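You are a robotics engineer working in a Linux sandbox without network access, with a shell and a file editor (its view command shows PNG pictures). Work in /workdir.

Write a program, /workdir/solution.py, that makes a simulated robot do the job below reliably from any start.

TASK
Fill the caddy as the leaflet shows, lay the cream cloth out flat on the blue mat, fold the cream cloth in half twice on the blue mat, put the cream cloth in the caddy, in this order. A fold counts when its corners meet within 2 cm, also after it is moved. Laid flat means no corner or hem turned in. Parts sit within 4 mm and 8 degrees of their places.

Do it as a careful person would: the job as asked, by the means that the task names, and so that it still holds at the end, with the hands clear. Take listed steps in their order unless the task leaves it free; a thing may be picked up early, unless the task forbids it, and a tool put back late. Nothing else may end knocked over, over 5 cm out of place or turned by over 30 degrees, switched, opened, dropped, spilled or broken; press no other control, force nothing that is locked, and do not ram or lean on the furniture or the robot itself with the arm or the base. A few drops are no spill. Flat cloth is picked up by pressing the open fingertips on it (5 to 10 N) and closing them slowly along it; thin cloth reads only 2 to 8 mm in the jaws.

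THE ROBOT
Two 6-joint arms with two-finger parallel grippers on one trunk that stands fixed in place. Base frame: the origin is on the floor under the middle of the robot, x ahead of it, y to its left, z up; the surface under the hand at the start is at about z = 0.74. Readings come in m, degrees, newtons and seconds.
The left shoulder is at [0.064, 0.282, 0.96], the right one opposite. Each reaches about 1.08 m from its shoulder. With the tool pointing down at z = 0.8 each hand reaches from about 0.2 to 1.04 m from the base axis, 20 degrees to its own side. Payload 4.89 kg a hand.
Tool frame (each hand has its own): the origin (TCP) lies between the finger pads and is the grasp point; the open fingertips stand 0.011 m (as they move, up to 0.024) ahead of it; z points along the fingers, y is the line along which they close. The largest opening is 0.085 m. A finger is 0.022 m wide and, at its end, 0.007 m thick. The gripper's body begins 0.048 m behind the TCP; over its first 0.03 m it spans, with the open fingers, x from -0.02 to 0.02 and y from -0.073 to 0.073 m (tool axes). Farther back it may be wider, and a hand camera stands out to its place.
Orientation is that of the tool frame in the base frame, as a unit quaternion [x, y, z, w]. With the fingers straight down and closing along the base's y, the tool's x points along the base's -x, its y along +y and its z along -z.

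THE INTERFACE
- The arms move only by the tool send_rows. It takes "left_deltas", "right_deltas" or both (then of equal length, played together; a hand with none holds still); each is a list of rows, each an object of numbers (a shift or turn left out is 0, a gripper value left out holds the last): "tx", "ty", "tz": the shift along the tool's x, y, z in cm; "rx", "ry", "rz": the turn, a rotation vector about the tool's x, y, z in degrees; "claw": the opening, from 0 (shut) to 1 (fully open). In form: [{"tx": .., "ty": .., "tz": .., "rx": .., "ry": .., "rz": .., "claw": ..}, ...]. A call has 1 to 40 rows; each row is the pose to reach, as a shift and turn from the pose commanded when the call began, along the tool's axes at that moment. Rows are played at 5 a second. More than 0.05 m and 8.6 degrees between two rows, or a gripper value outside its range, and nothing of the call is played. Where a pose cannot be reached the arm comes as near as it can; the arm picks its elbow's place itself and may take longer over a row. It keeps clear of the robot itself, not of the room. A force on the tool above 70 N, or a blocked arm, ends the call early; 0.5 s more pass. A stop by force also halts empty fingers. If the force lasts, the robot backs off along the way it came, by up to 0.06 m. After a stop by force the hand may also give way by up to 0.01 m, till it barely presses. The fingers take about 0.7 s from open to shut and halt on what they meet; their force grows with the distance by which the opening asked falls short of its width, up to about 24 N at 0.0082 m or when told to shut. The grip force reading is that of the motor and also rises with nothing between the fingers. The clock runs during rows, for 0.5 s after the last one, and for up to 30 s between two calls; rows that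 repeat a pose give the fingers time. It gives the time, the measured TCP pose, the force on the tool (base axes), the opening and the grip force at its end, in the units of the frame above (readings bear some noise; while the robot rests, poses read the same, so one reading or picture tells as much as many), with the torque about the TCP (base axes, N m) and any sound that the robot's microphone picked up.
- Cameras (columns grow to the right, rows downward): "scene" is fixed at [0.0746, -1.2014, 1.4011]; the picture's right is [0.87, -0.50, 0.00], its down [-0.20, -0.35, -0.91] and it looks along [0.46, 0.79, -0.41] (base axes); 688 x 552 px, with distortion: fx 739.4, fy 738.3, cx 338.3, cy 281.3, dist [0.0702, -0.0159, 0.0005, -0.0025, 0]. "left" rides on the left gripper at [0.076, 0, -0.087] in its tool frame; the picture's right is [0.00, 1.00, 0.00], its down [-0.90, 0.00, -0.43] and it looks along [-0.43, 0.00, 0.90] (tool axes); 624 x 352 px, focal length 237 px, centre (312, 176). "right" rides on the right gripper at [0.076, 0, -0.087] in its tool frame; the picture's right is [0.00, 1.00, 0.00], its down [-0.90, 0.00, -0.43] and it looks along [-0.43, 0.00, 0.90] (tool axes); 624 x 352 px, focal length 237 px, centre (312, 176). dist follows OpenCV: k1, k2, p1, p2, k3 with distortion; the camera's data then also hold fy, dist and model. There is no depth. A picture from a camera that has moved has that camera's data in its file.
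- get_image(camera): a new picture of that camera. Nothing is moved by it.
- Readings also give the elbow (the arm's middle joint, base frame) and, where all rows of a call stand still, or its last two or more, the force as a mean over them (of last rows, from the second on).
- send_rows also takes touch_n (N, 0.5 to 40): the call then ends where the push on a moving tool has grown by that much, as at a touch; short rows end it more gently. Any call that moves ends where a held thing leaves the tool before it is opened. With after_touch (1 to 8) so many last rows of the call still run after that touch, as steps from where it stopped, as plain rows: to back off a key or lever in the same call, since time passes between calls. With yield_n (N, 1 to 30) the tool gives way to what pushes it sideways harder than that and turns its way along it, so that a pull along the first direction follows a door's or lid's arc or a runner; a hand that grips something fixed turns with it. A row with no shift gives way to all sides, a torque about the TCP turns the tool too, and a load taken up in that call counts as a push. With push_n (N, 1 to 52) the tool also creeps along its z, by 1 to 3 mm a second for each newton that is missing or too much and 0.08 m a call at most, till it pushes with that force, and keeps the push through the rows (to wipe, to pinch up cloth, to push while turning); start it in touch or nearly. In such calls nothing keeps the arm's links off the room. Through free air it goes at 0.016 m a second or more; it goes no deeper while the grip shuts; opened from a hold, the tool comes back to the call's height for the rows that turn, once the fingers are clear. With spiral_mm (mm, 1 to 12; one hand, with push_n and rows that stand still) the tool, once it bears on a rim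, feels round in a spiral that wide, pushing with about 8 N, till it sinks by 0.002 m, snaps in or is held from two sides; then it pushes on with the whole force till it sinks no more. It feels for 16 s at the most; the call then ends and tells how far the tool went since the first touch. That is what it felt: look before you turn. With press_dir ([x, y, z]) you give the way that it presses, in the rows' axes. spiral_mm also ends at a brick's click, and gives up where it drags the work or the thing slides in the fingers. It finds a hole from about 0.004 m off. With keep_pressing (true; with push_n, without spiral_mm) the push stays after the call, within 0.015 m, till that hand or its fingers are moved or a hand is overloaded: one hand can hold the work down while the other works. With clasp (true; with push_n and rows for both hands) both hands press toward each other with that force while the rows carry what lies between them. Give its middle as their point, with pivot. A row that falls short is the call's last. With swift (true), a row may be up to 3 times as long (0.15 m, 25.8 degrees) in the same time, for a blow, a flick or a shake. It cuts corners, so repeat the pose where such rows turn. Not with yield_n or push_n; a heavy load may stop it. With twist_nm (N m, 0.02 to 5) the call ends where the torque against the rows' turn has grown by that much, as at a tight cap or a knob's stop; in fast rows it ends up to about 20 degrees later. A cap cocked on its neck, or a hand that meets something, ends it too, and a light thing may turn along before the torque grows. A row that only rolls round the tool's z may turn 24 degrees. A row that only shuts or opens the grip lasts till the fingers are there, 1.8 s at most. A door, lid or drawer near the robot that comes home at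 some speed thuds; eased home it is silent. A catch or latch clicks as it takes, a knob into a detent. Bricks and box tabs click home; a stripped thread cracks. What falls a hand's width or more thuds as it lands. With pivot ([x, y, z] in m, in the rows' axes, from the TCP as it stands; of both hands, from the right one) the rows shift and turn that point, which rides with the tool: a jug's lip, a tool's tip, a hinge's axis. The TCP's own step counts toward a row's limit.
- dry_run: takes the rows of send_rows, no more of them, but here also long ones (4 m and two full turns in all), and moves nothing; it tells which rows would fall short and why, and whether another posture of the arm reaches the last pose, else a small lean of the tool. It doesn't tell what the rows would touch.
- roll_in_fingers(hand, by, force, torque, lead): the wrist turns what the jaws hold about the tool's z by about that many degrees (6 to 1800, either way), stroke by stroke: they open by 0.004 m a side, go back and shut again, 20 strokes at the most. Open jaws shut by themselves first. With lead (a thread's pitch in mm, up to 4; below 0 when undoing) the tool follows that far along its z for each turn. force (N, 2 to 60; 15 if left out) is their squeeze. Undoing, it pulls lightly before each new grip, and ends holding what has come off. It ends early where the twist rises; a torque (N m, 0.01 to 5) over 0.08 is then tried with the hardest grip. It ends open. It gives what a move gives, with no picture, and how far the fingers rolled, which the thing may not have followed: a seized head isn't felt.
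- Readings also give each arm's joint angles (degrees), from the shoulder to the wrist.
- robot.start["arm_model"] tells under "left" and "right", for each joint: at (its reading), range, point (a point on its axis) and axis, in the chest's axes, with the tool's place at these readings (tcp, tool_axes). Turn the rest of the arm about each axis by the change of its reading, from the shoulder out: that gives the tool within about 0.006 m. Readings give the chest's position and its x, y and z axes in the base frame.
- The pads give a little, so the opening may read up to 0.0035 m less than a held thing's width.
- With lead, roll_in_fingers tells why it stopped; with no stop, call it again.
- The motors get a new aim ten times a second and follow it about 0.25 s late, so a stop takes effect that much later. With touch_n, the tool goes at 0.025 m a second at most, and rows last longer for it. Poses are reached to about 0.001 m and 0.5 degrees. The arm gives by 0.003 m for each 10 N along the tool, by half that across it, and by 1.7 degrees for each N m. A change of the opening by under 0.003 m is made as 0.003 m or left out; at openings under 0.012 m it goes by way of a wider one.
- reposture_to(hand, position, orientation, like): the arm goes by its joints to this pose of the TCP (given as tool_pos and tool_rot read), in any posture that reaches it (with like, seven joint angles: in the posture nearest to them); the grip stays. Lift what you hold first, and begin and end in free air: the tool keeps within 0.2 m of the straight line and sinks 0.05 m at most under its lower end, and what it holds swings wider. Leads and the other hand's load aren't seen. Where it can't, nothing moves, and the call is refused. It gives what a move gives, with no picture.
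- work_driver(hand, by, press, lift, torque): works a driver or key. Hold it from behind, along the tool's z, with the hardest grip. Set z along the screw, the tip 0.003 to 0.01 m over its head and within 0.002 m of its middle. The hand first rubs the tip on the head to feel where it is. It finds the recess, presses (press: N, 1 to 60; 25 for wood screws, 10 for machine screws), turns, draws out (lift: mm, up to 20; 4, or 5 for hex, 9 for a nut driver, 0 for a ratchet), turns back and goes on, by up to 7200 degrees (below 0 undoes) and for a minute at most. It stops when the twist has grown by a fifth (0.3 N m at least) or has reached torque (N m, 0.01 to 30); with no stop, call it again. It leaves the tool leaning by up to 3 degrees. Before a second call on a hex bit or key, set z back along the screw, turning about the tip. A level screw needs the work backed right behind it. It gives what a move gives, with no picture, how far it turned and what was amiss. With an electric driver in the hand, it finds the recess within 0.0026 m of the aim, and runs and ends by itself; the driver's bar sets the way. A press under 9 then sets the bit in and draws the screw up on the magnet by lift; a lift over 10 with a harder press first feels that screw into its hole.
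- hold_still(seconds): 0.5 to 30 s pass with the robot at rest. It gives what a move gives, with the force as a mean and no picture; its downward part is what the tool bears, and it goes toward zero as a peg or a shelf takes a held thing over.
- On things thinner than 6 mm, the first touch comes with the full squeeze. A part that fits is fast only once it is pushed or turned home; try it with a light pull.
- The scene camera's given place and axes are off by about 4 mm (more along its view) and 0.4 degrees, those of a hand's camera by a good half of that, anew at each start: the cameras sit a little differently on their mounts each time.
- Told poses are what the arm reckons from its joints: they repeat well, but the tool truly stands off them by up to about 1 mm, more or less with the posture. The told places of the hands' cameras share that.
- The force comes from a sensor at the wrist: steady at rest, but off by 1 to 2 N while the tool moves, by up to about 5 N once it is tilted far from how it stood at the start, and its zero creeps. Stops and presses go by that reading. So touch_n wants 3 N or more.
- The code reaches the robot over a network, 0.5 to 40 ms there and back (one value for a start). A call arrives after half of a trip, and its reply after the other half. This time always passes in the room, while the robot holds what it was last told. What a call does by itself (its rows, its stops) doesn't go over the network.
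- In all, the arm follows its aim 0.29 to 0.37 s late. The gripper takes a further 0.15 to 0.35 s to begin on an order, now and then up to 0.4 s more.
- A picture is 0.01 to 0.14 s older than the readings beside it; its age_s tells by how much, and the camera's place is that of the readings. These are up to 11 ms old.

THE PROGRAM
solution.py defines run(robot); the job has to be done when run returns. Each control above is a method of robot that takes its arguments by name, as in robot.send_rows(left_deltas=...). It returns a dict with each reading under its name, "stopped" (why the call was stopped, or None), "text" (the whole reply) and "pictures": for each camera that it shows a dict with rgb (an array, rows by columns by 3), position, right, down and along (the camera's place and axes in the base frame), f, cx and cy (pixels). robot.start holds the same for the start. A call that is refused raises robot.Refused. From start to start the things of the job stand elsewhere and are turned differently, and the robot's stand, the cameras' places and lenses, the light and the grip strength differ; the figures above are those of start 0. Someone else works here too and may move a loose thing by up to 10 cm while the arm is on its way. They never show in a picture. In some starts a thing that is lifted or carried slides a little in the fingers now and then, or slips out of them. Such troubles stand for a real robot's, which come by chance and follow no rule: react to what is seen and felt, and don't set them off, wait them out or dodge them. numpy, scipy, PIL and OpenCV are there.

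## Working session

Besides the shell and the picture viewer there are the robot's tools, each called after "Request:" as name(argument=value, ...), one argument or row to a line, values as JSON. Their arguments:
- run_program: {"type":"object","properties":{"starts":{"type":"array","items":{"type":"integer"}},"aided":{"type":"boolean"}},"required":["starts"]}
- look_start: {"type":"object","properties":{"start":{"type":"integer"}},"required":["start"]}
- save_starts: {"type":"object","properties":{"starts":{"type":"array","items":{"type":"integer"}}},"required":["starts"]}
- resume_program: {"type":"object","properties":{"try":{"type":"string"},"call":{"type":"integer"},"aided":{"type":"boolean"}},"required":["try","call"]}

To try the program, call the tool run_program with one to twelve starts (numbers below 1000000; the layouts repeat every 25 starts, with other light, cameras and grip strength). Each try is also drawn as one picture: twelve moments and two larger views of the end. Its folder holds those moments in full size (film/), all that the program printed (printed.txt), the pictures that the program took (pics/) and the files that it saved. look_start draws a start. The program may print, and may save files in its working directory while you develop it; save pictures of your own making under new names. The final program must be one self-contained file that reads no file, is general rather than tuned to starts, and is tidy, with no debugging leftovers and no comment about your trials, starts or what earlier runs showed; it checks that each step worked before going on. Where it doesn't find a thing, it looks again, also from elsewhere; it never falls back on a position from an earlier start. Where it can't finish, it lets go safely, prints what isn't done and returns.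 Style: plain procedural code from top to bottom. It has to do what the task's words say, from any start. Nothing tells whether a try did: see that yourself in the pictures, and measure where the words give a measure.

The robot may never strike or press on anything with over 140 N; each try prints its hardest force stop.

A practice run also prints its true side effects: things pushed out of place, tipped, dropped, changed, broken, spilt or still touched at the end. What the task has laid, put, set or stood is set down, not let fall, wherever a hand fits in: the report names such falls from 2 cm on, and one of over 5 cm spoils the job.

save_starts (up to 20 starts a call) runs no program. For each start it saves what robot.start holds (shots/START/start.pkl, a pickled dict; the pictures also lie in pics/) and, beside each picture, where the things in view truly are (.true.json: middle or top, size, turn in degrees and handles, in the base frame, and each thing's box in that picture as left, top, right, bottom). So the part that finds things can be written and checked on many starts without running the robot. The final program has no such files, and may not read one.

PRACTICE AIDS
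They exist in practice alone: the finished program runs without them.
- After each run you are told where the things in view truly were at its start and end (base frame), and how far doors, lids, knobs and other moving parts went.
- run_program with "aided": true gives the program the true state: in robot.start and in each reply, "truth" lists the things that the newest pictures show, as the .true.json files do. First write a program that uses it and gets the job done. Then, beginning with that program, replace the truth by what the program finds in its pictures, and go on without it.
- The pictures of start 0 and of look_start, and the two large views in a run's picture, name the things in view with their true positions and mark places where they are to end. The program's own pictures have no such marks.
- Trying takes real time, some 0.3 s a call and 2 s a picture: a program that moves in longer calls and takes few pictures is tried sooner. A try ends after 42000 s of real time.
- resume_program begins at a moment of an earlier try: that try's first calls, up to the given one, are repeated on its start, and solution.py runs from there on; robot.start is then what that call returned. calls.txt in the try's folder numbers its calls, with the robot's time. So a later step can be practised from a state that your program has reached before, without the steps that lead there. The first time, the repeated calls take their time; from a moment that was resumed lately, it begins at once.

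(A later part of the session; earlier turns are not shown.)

```bash
cd /workdir; cat src/60_cloth.py
```

```text
# ---------------------------------------------------------------- handling cloth

def fingertips(hand, tip, rot, opening):
    """The waypoint that sets the fingertips down on a place. The hand tilts in the pads' plane if it has to reach."""
    ways = []
    for tilt in (0, 5, -5, 10, -10, 15, -15, 20, -20, 25, -25, 30, -30, 35, -35):
        axes = rot * turn('y', tilt)
        place = tip - axes.apply(UP * ahead(opening)) + UP * 0.011 * abs(axes.apply((1, 0, 0))[2])
        ways.append((min(reach_left(hand, place, axes), 0.012), place, axes))
    return *max(ways, key=itemgetter(0))[1:], opening


def tip_of(hand):
    tcp, axes = pose(hand)
    return tcp + axes.apply(UP * ahead(width(hand)))


def cloth_floor(xy):
    """The height of flat cloth under a fingertip at this place."""
    return 0.001 + (MAT_Z if on_mat(xy, 0.012) else TABLE_Z)


def press(spots, opening, force):
    """Presses fingertips on the cloth; spots gives a place and a rotation for each hand."""
    goals = {hand: fingertips(hand, at(xy, cloth_floor(xy)), rot, opening) for hand, (xy, rot) in spots.items()}
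    room = min(clearance(place + rot.apply(hand_points(opening))) for place, rot, _ in goals.values())
    if room < 0.003 or len(spots) > 1 and np.linalg.norm(spots['left'][0] - spots['right'][0]) < 0.175:
        raise Trouble('there is no room for the hands at the cloth')
    together({hand: (place + UP * 0.06, rot, opening) for hand, (place, rot, _) in goals.items()})
    play({hand: stay(hand, opening, 2) for hand in spots})
    together({hand: (place + UP * 0.035, rot, opening) for hand, (place, rot, _) in goals.items()})
    together({hand: (place + UP * 0.003, rot, opening) for hand, (place, rot, _) in goals.items()}, step=0.005, touch_n=7)
    for share in (0.6, 0.6, 0.6, 0.5, 0.4, 0.3):
        play({hand: stay(hand, opening) for hand in spots}, push_n=force)
        log('  press', [(tip_of(h)[2], reading(h, 'contact_force')[2]) for h in spots])
        if all(reading(hand, 'contact_force')[2] > share * force for hand in spots):
            return
    raise Trouble('the fingertips did not meet the cloth')


def holds_cloth(hand):
    return THINNEST < width(hand) < 0.014 and reading(hand, 'finger_force') > 1.5


def check_hold(hands):
    log('  hold?', [(width(h), reading(h, 'finger_force')) for h in hands])
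    if not all(holds_cloth(hand) for hand in hands):
        raise Trouble('the cloth is not in the fingers')


def shut(hands):
    """Shuts the fingers and eases them off the ground, whose friction keeps them from gripping fully."""
    play({hand: stay(hand, 0, 1) for hand in hands})
    log('  shut', [(width(h), reading(h, 'finger_force')) for h in hands])
    play({hand: [(pose(hand)[0] + UP * 0.003, pose(hand)[1], 0)] * 6 for hand in hands})
    check_hold(hands)


def pinch(spots):
    """Pinches up a ridge of cloth with each hand."""
    press(spots, PINCH, 7)
    play({hand: sum((stay(hand, opening, 1) for opening in (0.027, 0.020, 0.0135)), []) + stay(hand, 0.007, 4)
          for hand in spots}, push_n=7)
    shut(spots)


def lower_cloth():
    """Lowers cloth that hangs in either hand onto the table, well away from its edge."""
    tips = [tip_of(hand) for hand in HANDS if holds_cloth(hand) and tip_of(hand)[2] > 0.81]
    if tips:
        x, _, z = np.mean(tips, 0)
        shifts = [(max(S['edge'] + 0.13 - x, 0), 0, rise) for rise in (0, 0.785 - z)]
        move({hand: [(within_reach(hand, pose(hand)[0] + shift, pose(hand)[1], 0), None, None) for shift in shifts]
              for hand in HANDS}, step=0.02)


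def drag(spots, shifts, force=4):
    """Presses shut fingertips on the cloth and draws them along, but never from the table against the mat's edge."""
    press({hand: (xy, fingertips(hand, at(xy + shifts[hand], TABLE_Z), rot, 0)[1]) for hand, (xy, rot) in spots.items()},
          0, force)
    goals = {}
    for hand in spots:
        way = np.linspace(0, 1, 30)[:, None] * at(shifts[hand], 0)
        blocked = on_mat(tip_of(hand) + way, 0.013) & ~on_mat(tip_of(hand), 0.009)
        goals[hand] = [(pose(hand)[0] + way[max(np.argmax(blocked) - 1, 0) if blocked.any() else -1], None, None)]
    move(goals, step=0.008, push_n=force)
    move({hand: [(pose(hand)[0] + UP * 0.04, None, None)] for hand in spots})


def side_by_side(x, y, z, spread, lean=0.0, opening=0.0):
    """Waypoints for both hands, closing along x with their cameras outward."""
    return {hand: fingertips(hand, np.array([x, y + side * spread / 2, z]), turn('y', -lean) * down(-90 * side), opening)
            for hand, side in HANDS.items()}


def together(*stages, **options):
    """Takes the hands through stages, each of which holds a waypoint for each hand."""
    return move({hand: [stage[hand] for stage in stages] for hand in stages[0]}, **options)


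def see_cloth(middle):
    """The cloth's outline from both hands' cameras."""
    views = side_by_side(middle[0], middle[1], 0.93, 0.2, opening=FULL_OPEN)
    move({hand: way_to(hand, *view) for hand, view in views.items()})
    outline = cloth_outline(*[look(hand) for hand in HANDS])
    if outline is None:
        raise Trouble('the cloth is not where it was')
    S['cloth'] = outline
    log('  cloth', area_of(outline), cloth_report(corners_of(outline)))
    return outline


# ---------------------------------------------------------------- laying the cloth flat

def stretch(outline):
    """Draws the far corners of a crumpled or pleated cloth away from the rest and from each other."""
    corners = corners_of(outline)
    x = corners[[0, 3], 0].mean() + CLOTH_SIZE[0] + 0.005
    y = S['mat'][1] - CLOTH_SIZE[1] / 2 if on_mat(corners[2], -0.01) else corners[1, 1] + 0.005
    x, y = np.minimum((x, y), S['mat'][:2] + (0.15, 0.23))
    goals = {'right': (x, y), 'left': (x, y + CLOTH_SIZE[1])}
    starts = {'right': corners[1], 'left': corners[2]}
    near_caddy = min(y, corners[1, 1]) < S['mat'][1] - 0.1
    drag({hand: (starts[hand] - (0.014, 0.02 * side), down(-90 if near_caddy else -90 * side)) for hand, side in HANDS.items()},
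         {hand: goals[hand] - starts[hand] for hand in HANDS}, 6)


def lay_out(outline):
    """Hangs the cloth from its far corners and draws it onto the mat. Slanted fingers keep its hem from tucking under."""
    inset = 0.04
    _, right, left, _ = corners_of(outline)
    along = unit(left - right)
    outward = np.array([along[1], -along[0]])
    spots, full = {}, CLOTH_SIZE[1] - 0.003
    for (hand, side), corner in zip(HANDS.items(), (left, right)):
        for margin in (0.024, 0.03, 0.018, 0.036, 0.042, 0.048, 0.054):
            spots[hand] = corner - outward * inset - along * side * margin, down(heading(outward) - 90 * side)
            if on_mat(spots[hand][0], 0.014) == on_mat(spots[hand][0], -0.006):
                break
        full -= margin
    pinch(spots)
    (x, y), spread = np.mean([tip_of(hand) for hand in HANDS], 0)[:2], np.linalg.norm(tip_of('left') - tip_of('right'))
    full, hang = min(full, spread + 0.03), CLOTH_SIZE[0] - inset - PINCH / 2
    near, middle = S['mat'][:2] - (0.137, 0)
    together({hand: (pose(hand)[0] + UP * 0.03, None, 0) for hand in HANDS},
             side_by_side(x - 0.06, y, 0.77 + hang, min(spread, full)),
             side_by_side(near - 0.03, middle, 0.77 + hang, full), step=0.035)
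    log('  hang', [(width(h), reading(h, 'finger_force')) for h in HANDS], cloth_report())
    end = near + hang + 0.02
    together(*[side_by_side(x, middle, z, full, lean) for x, z, lean in
               ((near - 0.02, MAT_Z + hang, 0), (end - 0.08, 0.805, 22), (end, 0.779, 45))], step=0.025)
    together(side_by_side(end - 0.003, middle, 0.756, full, 45), step=0.006)
    slip_off(HANDS)


def smooth(outline):
    """Draws the near corners toward the robot, which pulls out the ridges that the pinches have left."""
    corners = dict(zip(HANDS, corners_of(outline)[[3, 0]]))
    apart = np.clip((CLOTH_SIZE[1] + 0.003 - np.linalg.norm(corners['left'] - corners['right'])) / 2, 0.001, 0.015)
    drag({hand: (corners[hand] + (0.04, -0.03 * side), down(-90 * side)) for hand, side in HANDS.items()},
         {hand: np.array([S['mat'][0] - 0.168 - corners[hand][0], apart * side]) for hand, side in HANDS.items()})


def is_flat(outline, tolerance):
    """Whether the cloth lies on the mat with its full length and breadth along every line across it."""
    corners = corners_of(outline)
    lacks = []
    for size, (a, b, c, d) in zip(CLOTH_SIZE, (corners, corners[[0, 3, 2, 1]])):
        for share in np.linspace(0.07, 0.93, 9):
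            start, end = a + share * (d - a), b + share * (c - b)
            ends = [edge_at(outline, (start + end) / 2, sign * unit(end - start)) for sign in (-1, 1)]
            lacks.append(size - np.linalg.norm(ends[1] - ends[0]))
        lacks += [size - np.linalg.norm(b - a), size - np.linalg.norm(c - d)]
    log('  lacks', np.round(np.array(lacks) * 1000).astype(int))
    return on_mat(corners).all() and max(np.abs(lacks)) < tolerance


def lay_flat(outline):
    corners = corners_of(outline)
    if (on_mat(corners).all() or area_of(outline) < 0.65 * CLOTH_SIZE.prod()
            or np.linalg.norm(corners[2] - corners[1]) < CLOTH_SIZE[1] - 0.045):
        stretch(outline)
        outline = see_cloth(S['mat'] if on_mat(corners).all() else outline.mean(0) + (0.05, 0.04))
        if is_flat(outline, 0.0095):
            return outline
    lay_out(outline)
    smooth(see_cloth(S['mat']))
    return see_cloth(S['mat'])


# ---------------------------------------------------------------- folding the cloth

def first_fold(outline):
    """Lifts the cloth by the line between its stripes and lays it down doubled, its near end just over the table's edge."""
    corners = corners_of(outline)
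    middle = corners.mean(0)
    along = unit(corners[1:3].mean(0) - middle)
    ends = [edge_at(outline, middle, sign * along) - sign * 0.018 * along for sign in (-1, 1)]
    hands = sorted(HANDS, key=lambda hand: reach_left(hand, at(ends[1], 0.8), down()))
    together({hand: fingertips(hand, at(end + (0, 0.1 * HANDS[hand]), 0.9), down(), PINCH) for hand, end in zip(hands, ends)})
    pinch({hand: (end, down(heading(along))) for hand, end in zip(hands, ends)})
    log('  mid', hands, cloth_report(), [tip_of(h) - S['mat'] for h in hands])
    hang, spread = (CLOTH_SIZE[1] - PINCH) / 2, np.linalg.norm(tip_of('left') - tip_of('right'))
    start = min(-0.1 - 0.6 * max(S['mat'][0] - 0.7, 0), S['mat'][1])
    end = start + hang + 0.02

    def crease_at(y, z, roll=0, opening=0.0):
        near = np.array([S['edge'] + 0.018 - OVERHANG, y, z])
        return {hand: fingertips(hand, tip, down(0, 0, roll), opening)
                for hand, tip in zip(hands, (near, near + turn('z', 1.5).apply((spread, 0, 0))))}

    together({hand: fingertips(hand, at(tip_of(hand), 0.76 + hang), down(), 0) for hand in hands},
             crease_at(start - 0.03, 0.76 + hang), step=0.03)
    log('  hang', [(width(h), reading(h, 'finger_force')) for h in HANDS], cloth_report())
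    together(crease_at(start - 0.01, MAT_Z + hang), crease_at(end - 0.05, 0.79, -15), crease_at(end, 0.753, -30), step=0.015)
    log('  laid', cloth_report())
    together(*[crease_at(y, z, -30, 0.015) for y, z in [(end, 0.753)] * 2 + [(end + 0.025, 0.785)]], step=0.015)
    together({hand: fingertips(hand, at(tip_of(hand) + (-0.02, 0.09 * side, 0), 0.86), down(), 0.015)
              for hand, side in HANDS.items()}, step=0.03)
    return see_cloth((S['edge'] + 0.125, end - hang / 2))


def flatwise(tips, z, lean, opening=0.0, yaw=0.0):
    """Waypoints that put the nearer finger's tip of one hand, or of the left and the right one, at their places."""
    ways = {}
    for (hand, tip), side in zip(tips.items(), (1, -1)):
        rot = turn('z', yaw) * turn('y', -lean) * turn('x', -6 * side * (len(tips) - 1)) * down(-90 * side)
        ways[hand] = at(tip, z) + rot.apply((0, side * opening / 2, -ahead(opening))), rot, opening
    return ways


def scoop(ys, x, z):
    """Takes the cloth's overhanging end by its faces, at a y for each hand. The fingertips end x beyond the edge, at z."""
    def end_at(x, z, opening, lean=SCOOP_LEAN, apart=0.0):
        return flatwise({hand: (S['edge'] + x, y + apart * HANDS[hand]) for hand, y in ys.items()}, z, lean, opening)

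    together(end_at(-0.05, 0.84, 0.07, 20, 0.04), end_at(-0.03, 0.76, 0.07), end_at(-0.03, 0.714, 0.07))
    together(*[end_at(-0.003, 0.714, 0.07)] * 2, step=0.012)
    together(end_at(-0.003, 0.732, 0.055), end_at(-0.003, z - 0.001, 0.04),
             *[end_at(x, z, opening) for opening in (0.04, 0.03, 0.02, 0.01, 0.006, 0.006, 0.006)], step=0.008)
    play({hand: stay(hand, 0, 1) for hand in ys})
    log('  scooped', cloth_report())
    check_hold(ys)


def second_fold(outline):
    """Hangs the doubled cloth from its overhanging end, lays its other end at the mat's near edge and folds back onto that."""
    near = corners_of(outline)[0]
    crease = edge_at(outline, near + (0.03, 0.08), np.array([0, 1.0]))
    grips = {'left': crease[1] - 0.018, 'right': near[1] + 0.017}
    scoop(grips, 0.008, 0.749)
    hang, end = CLOTH_SIZE[0] - 0.018, np.array([S['mat'][0] - MAT_HALF[0], near[1]])

    def held_at(x, height, lean, slant=0.0):
        tips = {hand: at(end, 0) + turn('z', slant).apply((x, y - near[1], 0)) for hand, y in grips.items()}
        return flatwise(tips, MAT_Z + height, lean, 0, slant)

    def folded_back(angles, slant=0.0):
        return [held_at(0.027 + 0.115 * (1 + np.cos(a)), 0.009 + 0.09 * np.sin(a), np.degrees(a) / 2 - 45, slant)
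                for a in np.radians(angles)]

    together(held_at(-0.01, 0.09, 15), held_at(0, hang + 0.02, 0), step=0.02)
    log('  hang', cloth_report())
    together(held_at(0.005, hang - 0.005, 0), held_at(0.095, hang - 0.055, 0), held_at(0.21, 0.11, 0), step=0.015)
    end = end + (0.012, 0)
    together(*folded_back(range(90, 151, 15)), step=0.015)
    seen = cloth_outline(look('right'))
    if seen is not None:
        end = seen[np.argmax(seen @ (-1, -1) - (np.linalg.norm(seen - end, axis=1) > 0.05))]
    slant = np.clip(heading((0.2, near[1] + 0.004 - end[1])), -6, 6)  # The lower half seldom lies quite square.
    log('  end', end - S['mat'][:2], slant, cloth_report())
    together(*folded_back((165, 180), slant), step=0.01)
    log('  placed', cloth_report())
    slip_off(HANDS)
    return see_cloth(end + (0.07, 0.085))


def slip_off(hands):
    """Opens the fingers a little and draws them back off the cloth's end."""
    move({hand: [(pose(hand)[0] + UP * rise - pose(hand)[1].apply(UP * back), None, 0.015)
                 for back, rise in [(0, 0.002)] * 3 + [(0.035, 0.002), (0.035, 0.05)]] for hand in hands}, step=0.015)


# ---------------------------------------------------------------- putting the cloth in the caddy

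def rake(crease, shift):
    """Pushes the twice folded cloth toward the robot by its crease. Slanted fingers keep it from rolling up."""
    def behind(x, z):
        return fingertips('right', at(crease + (x + 0.003, 0), MAT_Z + z), down(0, 32), FULL_OPEN)

    send('right', *behind(0.024, 0.06))
    move({'right': [behind(0.024, 0.01), behind(0.024, 0.002)]}, step=0.02)
    move({'right': [behind(-shift, 0.002)]}, step=0.008)
    log('  pushed', shift, reading('right', 'contact_force'), cloth_report())
    move({'right': [behind(0.03 - shift, 0.01), behind(0.04 - shift, 0.06)]}, step=0.02)


def take_folded(outline, inset):
    """Pushes the folded cloth till its open side is just over the table's edge, and takes all four layers there."""
    corners = corners_of(outline)
    crease = np.mean([edge_at(outline, corners.mean(0) + (0, side * 0.046), np.array([1.0, 0])) for side in (-1, 1)], 0)
    gap, least = corners[0, 0] - S['edge'], 0.0175
    shift = gap + least + 0.004 if gap > 0.01 else 0
    for _ in range(6):
        rake(crease, shift)
        pic = look_from('right', np.array([S['edge'] + 0.01, corners[0, 1] + 0.04, 0.9]), down(90, -20))
        outline = cloth_outline(pic)
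        if outline is None:
            break
        y = corners_of(outline)[0, 1] + inset
        overhang = overhang_in(pic, y)
        log('  overhang', overhang, cloth_report())
        if overhang > least:
            scoop({'right': y}, 0.001, 0.744)
            if width('right') > 0.0024:
                return np.array([S['edge'] + 0.001, y])
            slip_off(['right'])
            least += 0.003
        shift += max(least + 0.003 - overhang, 0)
    raise Trouble("the folded cloth could not be taken at the table's edge")


def tow(grip, inset):
    """Draws the held cloth, corners first so that neither side catches, over the caddy's wall and onto the bin's floor."""
    place, rot = S['caddy']
    middle, pivot = place + rot.apply(BIN_MIDDLE), np.array([0.085, 0.1 - inset, 0])
    together(*[flatwise({'right': at(grip, 0) + pivot - turn('z', yaw).apply(pivot) - (0, yaw * 0.0005, 0)},
                        0.755, SCOOP_LEAN - yaw / 10, 0, yaw) for yaw in range(0, 41, 10)], step=0.015)
    log('  turned', tip_of('right') - middle, cloth_report())
    before = rot.inv().apply(tip_of('right') - middle)[1] - 0.02
    way = ((-0.005, 0.28, 0.755, 38, 40), (0, 0.22, 0.775, 38, 40), (0.005, 0.17, 0.795, 38, 40),
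           (0.01, 0.09, 0.795, 38, 40), (0.01, 0.04, 0.785, 36, 38), (0.01, -0.01, 0.772, 35, 33),
           (0.005, -0.045, 0.76, 35, 26), (0.001, -0.068, 0.753, 35, 22))
    together(*[flatwise({'right': middle + rot.apply((x, y, 0))}, z, lean, 0, yaw + heading(rot.apply((1, 0, 0))))
               for x, y, z, lean, yaw in way if y < before], step=0.015)
    log('  laid', width('right'), cloth_report())
    check_hold(['right'])
    slip_off(['right'])


def stow(outline):
    inset = 0.025
    locate_caddy()
    tow(take_folded(outline, inset), inset)
    place, rot = S['caddy']
    pic = look_from('right', place + rot.apply(BIN_MIDDLE + (0.02, 0, 0.17)), down(0, -20))
    log('  END', cloth_report())
    if not lies_in_bin(pic):
        raise Trouble('the cloth is not in the bin')


def folds_in(outline, tolerance):
    """How often the cloth has been folded, by the size of its outline; None if it is neither flat nor neatly folded."""
    size = np.sort(cv2.minAreaRect(np.float32(outline))[1])
    log('  size', size * 1000, area_of(outline) / size.prod())
    if is_flat(outline, tolerance):
        return 0
    for folds, neat in ((1, (0.178, 0.272)), (2, (0.142, 0.176))):
        if (np.abs(size - neat) < 0.028).all() and area_of(outline) > 0.82 * size.prod():
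            return folds


def fold_and_stow():
    """Takes the cloth through its steps. After each, the cloth's outline tells which one is due."""
    steps, outline = [lay_flat, first_fold, second_fold, stow], None
    for attempt in range(14):
        try:
            if outline is None:
                locate_cloth()
                outline = see_cloth(S['cloth'].mean(0) + (0.03, 0))
            folds = folds_in(outline, 0.0095 + 0.0005 * attempt)
            S['done'] = 0 if folds is None or folds > S['done'] else folds + 1
            step = steps[S['done']]
            log('STEP', step.__name__)
            S['steps'] = S.get('steps', 0) + 1  # DEV
            if S['steps'] > 9: return  # DEV
            outline = step(outline)
            if step is stow:
                S['done'] += 1
                return
        except Trouble as trouble:
            print('Trying again:', trouble)
            log('TROUBLE', trouble, [pose(h)[0] for h in HANDS])
            free_hands()
            outline = None
    raise Trouble('the cloth could not be folded and put away')
```

```bash
cd /workdir; cat src/10_head.py src/35_findcloth.py src/40_motion.py src/90_run.py; cat dev/build.py; cat dev/g.sh; ls runs | tail -20
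```

```text
"""Fills the ironing caddy, lays the cloth flat on the mat, folds it twice and puts it in the caddy."""
import re
from collections import namedtuple
from itertools import product
from operator import itemgetter

import cv2
import numpy as np
from scipy.optimize import least_squares
from scipy.spatial.transform import Rotation as Rot

UP = np.array([0.0, 0.0, 1.0])
TABLE_Z, MAT_Z = 0.740, 0.744
MAT_HALF = np.array([0.18, 0.21])
CLOTH_SIZE = np.array([0.282, 0.340])
LEAFLET_HALF, LEAFLET_SLOPE = 0.21, np.array([0.45, 0.0, 0.893])
FULL_OPEN, PINCH, THINNEST, OVERHANG, SCOOP_LEAN = 0.085, 0.034, 0.0004, 0.014, 42
HANDS = {'left': 1, 'right': -1}
CLOTH_STEPS = ['lay the cloth flat', 'fold it once', 'fold it again', 'put it in the caddy']

# The caddy, from the middle of its underside.
CADDY_HALF = np.array([0.15, 0.13])
RIM_Z, FLOOR_Z, PEG_Z = 0.035, 0.005, 0.0637
BIN_MIDDLE = np.array([-0.037, 0.0, FLOOR_Z])
BIN_HALF = np.array([0.107, 0.124])
HOLES = [((0.108, 0.094, RIM_Z), 0.022), ((0.108, 0.034, RIM_Z), 0.013), ((0.108, -0.028, RIM_Z), 0.018)]
PEG, PEG_RADIUS = np.array([0.111, -0.0914, 0.0]), 0.0153

# A part is a body of revolution made of convex pieces, each a list of (height, radius) in mm.
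# grip: height of the TCP on it; seat: its foot's place in the caddy; mouth: the height at which it enters.
Part = namedtuple('Part', 'name colours pieces height radius grip seat mouth')
PARTS = BOTTLE, STICK, BRUSH, ROLL, STOPPER = [
    Part('starch bottle', ('blue', 'white'),
         [[(0, 20.7), (84.8, 20.8), (89.8, 19.2), (100, 12)], [(104, 13.3), (124.5, 13.3), (126, 12)]],
         0.126, 0.021, 0.084, (0.108, 0.094, FLOOR_Z), RIM_Z),
    Part('stain stick', ('yellow',), [[(0, 10), (1.8, 11.7), (63, 11.7)], [(63, 12.2), (90.7, 12.2), (92.2, 10.7)]],
         0.092, 0.012, 0.075, (0.108, 0.034, FLOOR_Z), RIM_Z),
    Part('clothes brush', ('brown', 'dark'),
         [[(0, 13), (3.6, 16.5), (32, 16.5), (45, 11.7)], [(45, 11.7), (62, 11.7)],
          [(62, 11.7), (72.6, 17.8), (81.8, 17.8)], [(81.8, 17.2), (105.6, 20.4)]],
         0.106, 0.020, 0.085, (0.108, -0.028, FLOOR_Z), RIM_Z),
    Part('lint roll', ('green',), [[(0, 23), (100, 23)], [(99.5, 16), (99.6, 16)]],
         0.100, 0.023, 0.080, PEG + UP * FLOOR_Z, PEG_Z),
    Part('stopper', ('orange',), [[(0, 14), (14, 14)], [(14, 23.5), (23.5, 23.5), (25, 22)]],
         0.025, 0.0235, 0.036, PEG + UP * (FLOOR_Z + 0.086), FLOOR_Z + 0.100),
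]
ROLL_GRIP = 0.0405  # The roll is a soft tube: squeezed harder than to this opening, it no longer fits its peg.

# Means and spreads of log(red/green), log(blue/green) and log brightness relative to the table's.
COLOURS = {
    'table': ((0.42, -0.10, 0.0), (0.07, 0.07, 0.45)),
    'mat': ((-0.20, 0.18, 0.0), (0.06, 0.06, 0.45)),
    'cloth': ((0.05, -0.17, 0.6), (0.05, 0.05, 0.40)),
    'white': ((0.02, -0.06, 0.7), (0.05, 0.05, 0.40)),
    'dark': ((0.02, -0.05, -0.8), (0.07, 0.09, 0.55)),
    'blue': ((-0.50, 0.40, -0.2), (0.13, 0.10, 0.45)),
    'yellow': ((0.26, -1.35, -0.1), (0.10, 0.38, 0.50)),
    'brown': ((0.47, -0.46, -0.7), (0.10, 0.13, 0.40)),
    'green': ((-0.37, -0.30, -0.1), (0.10, 0.10, 0.60)),
    'orange': ((0.70, -0.80, 0.1), (0.12, 0.20, 0.45)),
}

# What the program has learnt so far: the robot, its last reply, the cameras' corrections, mat and caddy.
S = {}


class Trouble(Exception):
    """A step did not work; the message says how."""


# ---------------------------------------------------------------- geometry

def unit(v):
    v = np.asarray(v, float)
    return v / np.linalg.norm(v)


def at(xy, z):
    return np.array([xy[0], xy[1], z], float)


def turn(axis, degrees):
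    return Rot.from_euler(axis, degrees, degrees=True)


def down(yaw=0.0, lean=0.0, roll=0.0):
    """Fingers down, closing along y; lean points them toward +x, roll toward +y, then yaw turns all that."""
    return turn('z', yaw) * turn('x', roll) * turn('y', 180 - lean)


def ahead(opening):
    """How far the fingertips stand ahead of the TCP."""
    return 0.024 - 0.013 * (opening / FULL_OPEN) ** 2.6


def heading(v):
    return np.degrees(np.arctan2(v[1], v[0]))


def grid(*axes):
    return np.stack(np.meshgrid(*axes, indexing='ij'), -1)




# ---------------------------------------------------------------- finding the cloth

def cloth_outline(*pics):
    """The outline of the cloth on the table and the mat, as points a millimetre apart; None if it isn't seen.

    Each place is judged from the nearest camera that sees it."""
    points = at((S['edge'], S['mat'][1]), MAT_Z) + grid(np.arange(0.005, 0.5, 0.001), np.arange(-0.23, 0.62, 0.001), [0.001])[:, :, 0]
    covers, distances = [], []
    for pic in pics:
        uv = project(pic, points)
        maps = {name: sample(values * pic['clear'], uv) for name, values in pic['maps'].items()}
        stripes = maps['table'] + maps['orange'] + maps['brown'] + 0.5 * maps['white']
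        covers.append(maps['cloth'] + stripes * on_mat(points, -0.003))
        distances.append(np.linalg.norm(points - pic['position'], axis=-1) + (sample(pic['clear'], uv) < 0.99))
    cover = np.choose(np.argmin(distances, 0), covers)
    mask = cv2.morphologyEx(np.uint8(cover > 0.5), cv2.MORPH_OPEN, np.ones((3, 3)))
    mask = cv2.morphologyEx(mask, cv2.MORPH_CLOSE, cv2.getStructuringElement(cv2.MORPH_ELLIPSE, (25, 25)))
    contours, _ = cv2.findContours(mask, cv2.RETR_EXTERNAL, cv2.CHAIN_APPROX_NONE)
    contour = max(contours, key=cv2.contourArea, default=None)
    if contour is None or cv2.contourArea(contour) < 5000:
        return None
    return points[contour[:, 0, 1], contour[:, 0, 0], :2]


def area_of(outline):
    return cv2.contourArea(np.float32(outline))


def corners_of(outline):
    """The near right, far right, far left and near left corner of an outline."""
    slant = (cv2.minAreaRect(np.float32(outline))[2] + 45) % 90 - 45
    diagonals = turn('z', slant).apply([(-1, -1, 0), (1, -1, 0), (1, 1, 0), (-1, 1, 0)])[:, :2]
    return np.array([outline[reach > reach.max() - 0.0008].mean(0) for reach in diagonals @ outline.T])


def edge_at(outline, point, direction):
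    """The outermost place at which a line from a point in some direction meets the outline."""
    along, across = (outline - point) @ direction, (outline - point) @ (-direction[1], direction[0])
    return point + direction * along[np.abs(across) < max(0.003, np.abs(across).min() + 0.001)].max()


def overhang_in(pic, y):
    """How far the cloth, which is brighter than table and floor but for its stripes, reaches beyond the table's edge near some y."""
    reaches = np.arange(-0.085, 0.045, 0.001)
    points = grid(S['edge'] - reaches, y + np.arange(-0.03, 0.031, 0.002), [TABLE_Z])[:, :, 0]
    brightness = np.percentile(sample(np.float32(pic['tint'][..., 2]), project(pic, points)), 60, axis=1)
    return reaches[np.argmax(brightness < np.median(brightness[:25]) - 0.3)]


def lies_in_bin(pic):
    """Whether the cloth covers as much of the bin's floor as it should, and none of the walls."""
    place, rot = S['caddy']
    floor = BIN_MIDDLE + grid(*[np.linspace(-half, half, 30) for half in BIN_HALF - 0.008], [0])[:, :, 0]
    walls = np.array([run + normal * 0.008 for normal, run in rectangle_sides(CADDY_HALF, RIM_Z, 0.015)])
    inside, outside = (np.mean(sample(pic['maps']['cloth'] * pic['clear'], project(pic, place + points @ rot.as_matrix().T)) > 0.5)
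                       for points in (floor, walls))
    log('  in bin', inside, outside)
    return inside > 0.2 and outside < 0.02


# ---------------------------------------------------------------- moving

def reading(hand, name):
    return np.array(S['now'][f'{hand}_{name}'], float)


def pose(hand):
    return reading(hand, 'tool_pos'), Rot.from_quat(reading(hand, 'tool_rot'))


def width(hand):
    return float(reading(hand, 'gripper_width'))


def play(paths, **options):
    """Plays rows of (place, rotation, opening) for one or both hands. Tells whether it ended on a touch."""
    first, count = 0, max(len(path) for path in paths.values())
    while first < count:
        for hand, path in paths.items():
            tcp, axes = pose(hand)
            options[hand + '_deltas'] = rows = []
            for k in range(first, min(first + 40, count)):
                place, rot, opening = path[min(k, len(path) - 1)]
                place = within_reach(hand, place, rot, 0)
                numbers = *axes.inv().apply(place - tcp) * 100, *(axes.inv() * rot).as_rotvec(degrees=True)
                rows.append(dict(zip(('tx', 'ty', 'tz', 'rx', 'ry', 'rz'), map(float, numbers))))
                if opening is not None:
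                    rows[-1]['claw'] = float(np.clip(opening / FULL_OPEN, 0, 1))
        try:
            S['now'] = S['robot'].send_rows(**options)
        except S['robot'].Refused as refusal:
            raise Trouble(f'a move was refused: {refusal}')
        stopped = S['now']['stopped']
        if stopped and 'as much as was asked' in stopped:
            return True
        if stopped and 'left the tool' in stopped and 'held' not in S and min(map(width, paths)) > THINNEST:
            # The cloth has only settled in the fingers.
            log('  SETTLED', stopped, [(width(h), reading(h, 'finger_force')) for h in paths])
            first += max(int(re.search(r'row (\d+)|$', stopped).group(1) or 40) - 2, 1)
        elif stopped:
            raise Trouble(stopped)
        else:
            first += 40
    return False


def move(goals, step=0.045, **options):
    """Takes one or both hands along straight lines through lists of (place, rotation, opening).

    None keeps a value. Tells whether the move ended on a touch."""
    paths = {hand: [(*pose(hand), None)] for hand in goals}
    for k in range(max(len(way) for way in goals.values())):
        legs = {}
        for hand, way in goals.items():
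            (start, before, _), (place, rot, opening) = paths[hand][-1], way[min(k, len(way) - 1)]
            turns = [(down().inv() * r).as_rotvec(degrees=True) for r in (before, before if rot is None else rot)]
            legs[hand] = np.array([start, start if place is None else place]), np.array(turns), opening
        count = 1 + int(max(max(np.linalg.norm(places[1] - places[0]) / step, np.linalg.norm(turns[1] - turns[0]) / 8)
                            for places, turns, _ in legs.values()))
        for hand, (places, turns, opening) in legs.items():
            paths[hand] += [(place, down() * Rot.from_rotvec(twist, degrees=True), opening) for place, twist
                            in zip(np.linspace(*places, count + 1)[1:], np.linspace(*turns, count + 1)[1:])]
    if play({hand: path[1:] for hand, path in paths.items()}, **options):
        return True
    for hand, path in paths.items():
        miss = (pose(hand)[0] - path[-1][0])[:2 if 'push_n' in options else 3]
        if np.linalg.norm(miss) > 0.012:
            log('short', hand, miss, ' '.join(l for l in S['now']['text'].splitlines() if not l.startswith(('left_','right_','chest','time')) or 'joint' in l)[:700])
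            raise Trouble(f'the {hand} hand fell short of its goal')
    return False


def stay(hand, opening, rows=3):
    return [(*pose(hand), opening)] * rows


def way_to(hand, place, rot, opening, height=0.94):
    """Waypoints that lead up, across in front of the leaflet, and down to a pose."""
    start = pose(hand)[0]
    if np.linalg.norm((place - start)[:2]) < 0.02 and (pose(hand)[1].inv() * rot).magnitude() < 0.1:
        return [(place, rot, opening)]
    first, last = (at(p, max(p[2], height)) for p in (start, place))
    front = S['mat'][0] + 0.16 if 'mat' in S else np.inf
    before, after = (np.minimum(p, (front, np.inf, np.inf)) for p in (first, last))
    return [(first, None, None), (before, None, opening), (after, rot, opening), (last, rot, opening),
            (place, rot, opening)]


def send(hand, place, rot, opening=FULL_OPEN):
    """Takes a hand to a pose and the other one out of its way."""
    other = 'left' if hand == 'right' else 'right'
    goals = {hand: way_to(hand, place, rot, opening)}
    side = HANDS[other]
    if side * (pose(other)[0][1] - place[1]) < 0.33 or pose(other)[0][2] < 0.92:
        y = side * max(side * pose(other)[0][1], side * place[1] + 0.36)
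        goals[other] = way_to(other, np.array([0.56, np.clip(y, -0.62, 0.52), 0.98]), down(), FULL_OPEN)
    move(goals)


def look(hand):
    reply = S['robot'].get_image(camera=hand)
    dump(hand, reply)  # DEV
    return prepared(reply['pictures'][hand], width(hand), S['mount'][hand])


def look_from(hand, place, rot):
    send(hand, within_reach(hand, place, rot), rot)
    return look(hand)


def reach_left(hand, place, rot):
    """By how much the arm could stretch further at this pose; below 0 where it is out of reach."""
    side, fingers = HANDS[hand], rot.apply(UP)
    wrist = place - 0.242 * fingers - (0.06, 0.42 * side, 0.96)
    bearing = np.arctan2(wrist[1], wrist[0]) + side * np.arcsin(0.133 / max(np.hypot(*wrist[:2]), 0.14))
    across = np.array([-np.sin(bearing), np.cos(bearing), 0])
    return 0.817 - np.linalg.norm(wrist - across * (wrist @ across) - 0.1 * unit(np.cross(fingers, across)))


def within_reach(hand, place, rot, spare=0.008):
    """The place, drawn in toward the arm as far as it has to be."""
    for _ in range(10):
        lack = spare - reach_left(hand, place, rot)
        if lack <= 0:
            break
        place = place - (lack + 0.0005) * unit(at(place[:2] - (0.06, 0.42 * HANDS[hand]), 0))
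    return place


def hand_points(opening):
    """Points on the outside of the fingers, the gripper's body and the camera, in the tool's axes."""
    half = opening / 2
    flank = [(half, ahead(opening)), (half + 0.008, ahead(opening)), (half + 0.016, -0.015), (half + 0.03, -0.035),
             (0.073, -0.05), (0.06, -0.09)]
    return np.array([(x, side * y, z) for side in (-1, 1) for x in (-0.011, 0.011) for y, z in flank]
                    + [(x, 0, z) for x in (-0.04, 0.04) for z in (-0.08, -0.14, -0.2)]
                    + [(x, y, z) for x, z in ((0.06, -0.08), (0.095, -0.075)) for y in (-0.025, 0, 0.025)])


def clearance(points, skip=None):
    """How far the nearest of the points is from the leaflet, the caddy, a heap of cloth and the parts but skip."""
    points = points.reshape(-1, 3)
    place, rot = S['caddy']
    local = rot.inv().apply(points - place)
    outside = (np.abs(local[:, :2]) - CADDY_HALF).max(1)
    inside = (BIN_HALF - np.abs(local - BIN_MIDDLE)[:, :2]).min(1)
    gaps = [from_leaflet(points), np.max([outside, inside, local[:, 2] - RIM_Z], 0).min()]
    if S['filled'] < len(PARTS) and area_of(S['cloth']) < 0.7 * CLOTH_SIZE.prod():
        low, high = at(S['cloth'].min(0), 0), at(S['cloth'].max(0), TABLE_Z + 0.05)
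        gaps.append(np.maximum(low - points, points - high).max(1).min())
    for part in PARTS:
        if part is not skip and part.name in S['parts']:
            place, rot = S['parts'][part.name]
            x, y, z = rot.inv().apply(points - place).T
            gaps.append(np.max([np.hypot(x, y) - part.radius, z - part.height, -z], 0).min())
    return min(gaps)


# ---------------------------------------------------------------- the job

def run(robot):
    S.clear()
    S.update(robot=robot, now=robot.start, mount={hand: np.zeros(6) for hand in HANDS}, parts={}, filled=0, done=0)
    try:
        survey()
        fill_caddy()
        fold_and_stow()
    except Exception as trouble:
        import traceback; log('GAVE UP', traceback.format_exc())  # DEV
        print('Stopped:', trouble)
    try:
        free_hands()
    except Trouble as trouble:
        print('The hands could not be lifted clear:', trouble)
    left = [f'put the {part.name} in the caddy' for part in PARTS[S['filled']:]] + CLOTH_STEPS[S['done']:]
    print('Not done: ' + '; '.join(left) if left else 'Done.')
"""build.py dev [extra files replacing 90_run] | build.py final"""
import glob, sys, re, ast
files = sorted(glob.glob('/workdir/src/*.py'))
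if sys.argv[1] == 'dev':
    s = ''.join(open(f).read() for f in files + ['/workdir/dev/devlog.py'] + sys.argv[2:])
else:
    s = ''.join(open(f).read() for f in files)
    drop = set()
    for n in ast.walk(ast.parse(s)):
        if isinstance(n, ast.Expr) and isinstance(n.value, ast.Call) and getattr(n.value.func, 'id', '') == 'log':
            drop |= set(range(n.lineno, n.end_lineno + 1))
    s = ''.join(l for k, l in enumerate(s.splitlines(True), 1) if k not in drop and '# DEV' not in l)
compile(s, 'solution.py', 'exec')
open('/workdir/solution.py', 'w').write(s)
print(len(s.splitlines()), 'lines')
#!/bin/bash
# g.sh RUN regex [starts]: compact log lines
r=$1; re=$2; shift 2
for d in runs/${r}_start*; do s=${d##*start}; [ $# -gt 0 ] && ! [[ " $* " == *" $s "* ]] && continue
echo "== $s"; grep -E "$re" $d/log.txt | sed -E 's/array\(([^)]*)\)/\1/g; s/np.float64\(([^)]*)\)/\1/g; s/, /,/g; s/ +/ /g; s/ open [0-9.]+//; s/top 0\./top /; s/\[ /[/g; s/\. / /g; s/\.\]/]/g; s/ seen-true.*//' | cut -c1-${W:-200}; done
102_start230
102_start231
102_start232
102_start233
102_start234
102_start235
102_start236
102_start238
102_start239
102_start242
102_start243
102_start245
103_start255
103_start257
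103_start258
103_start259
103_start260
103_start261
103_start263
103_start264
```

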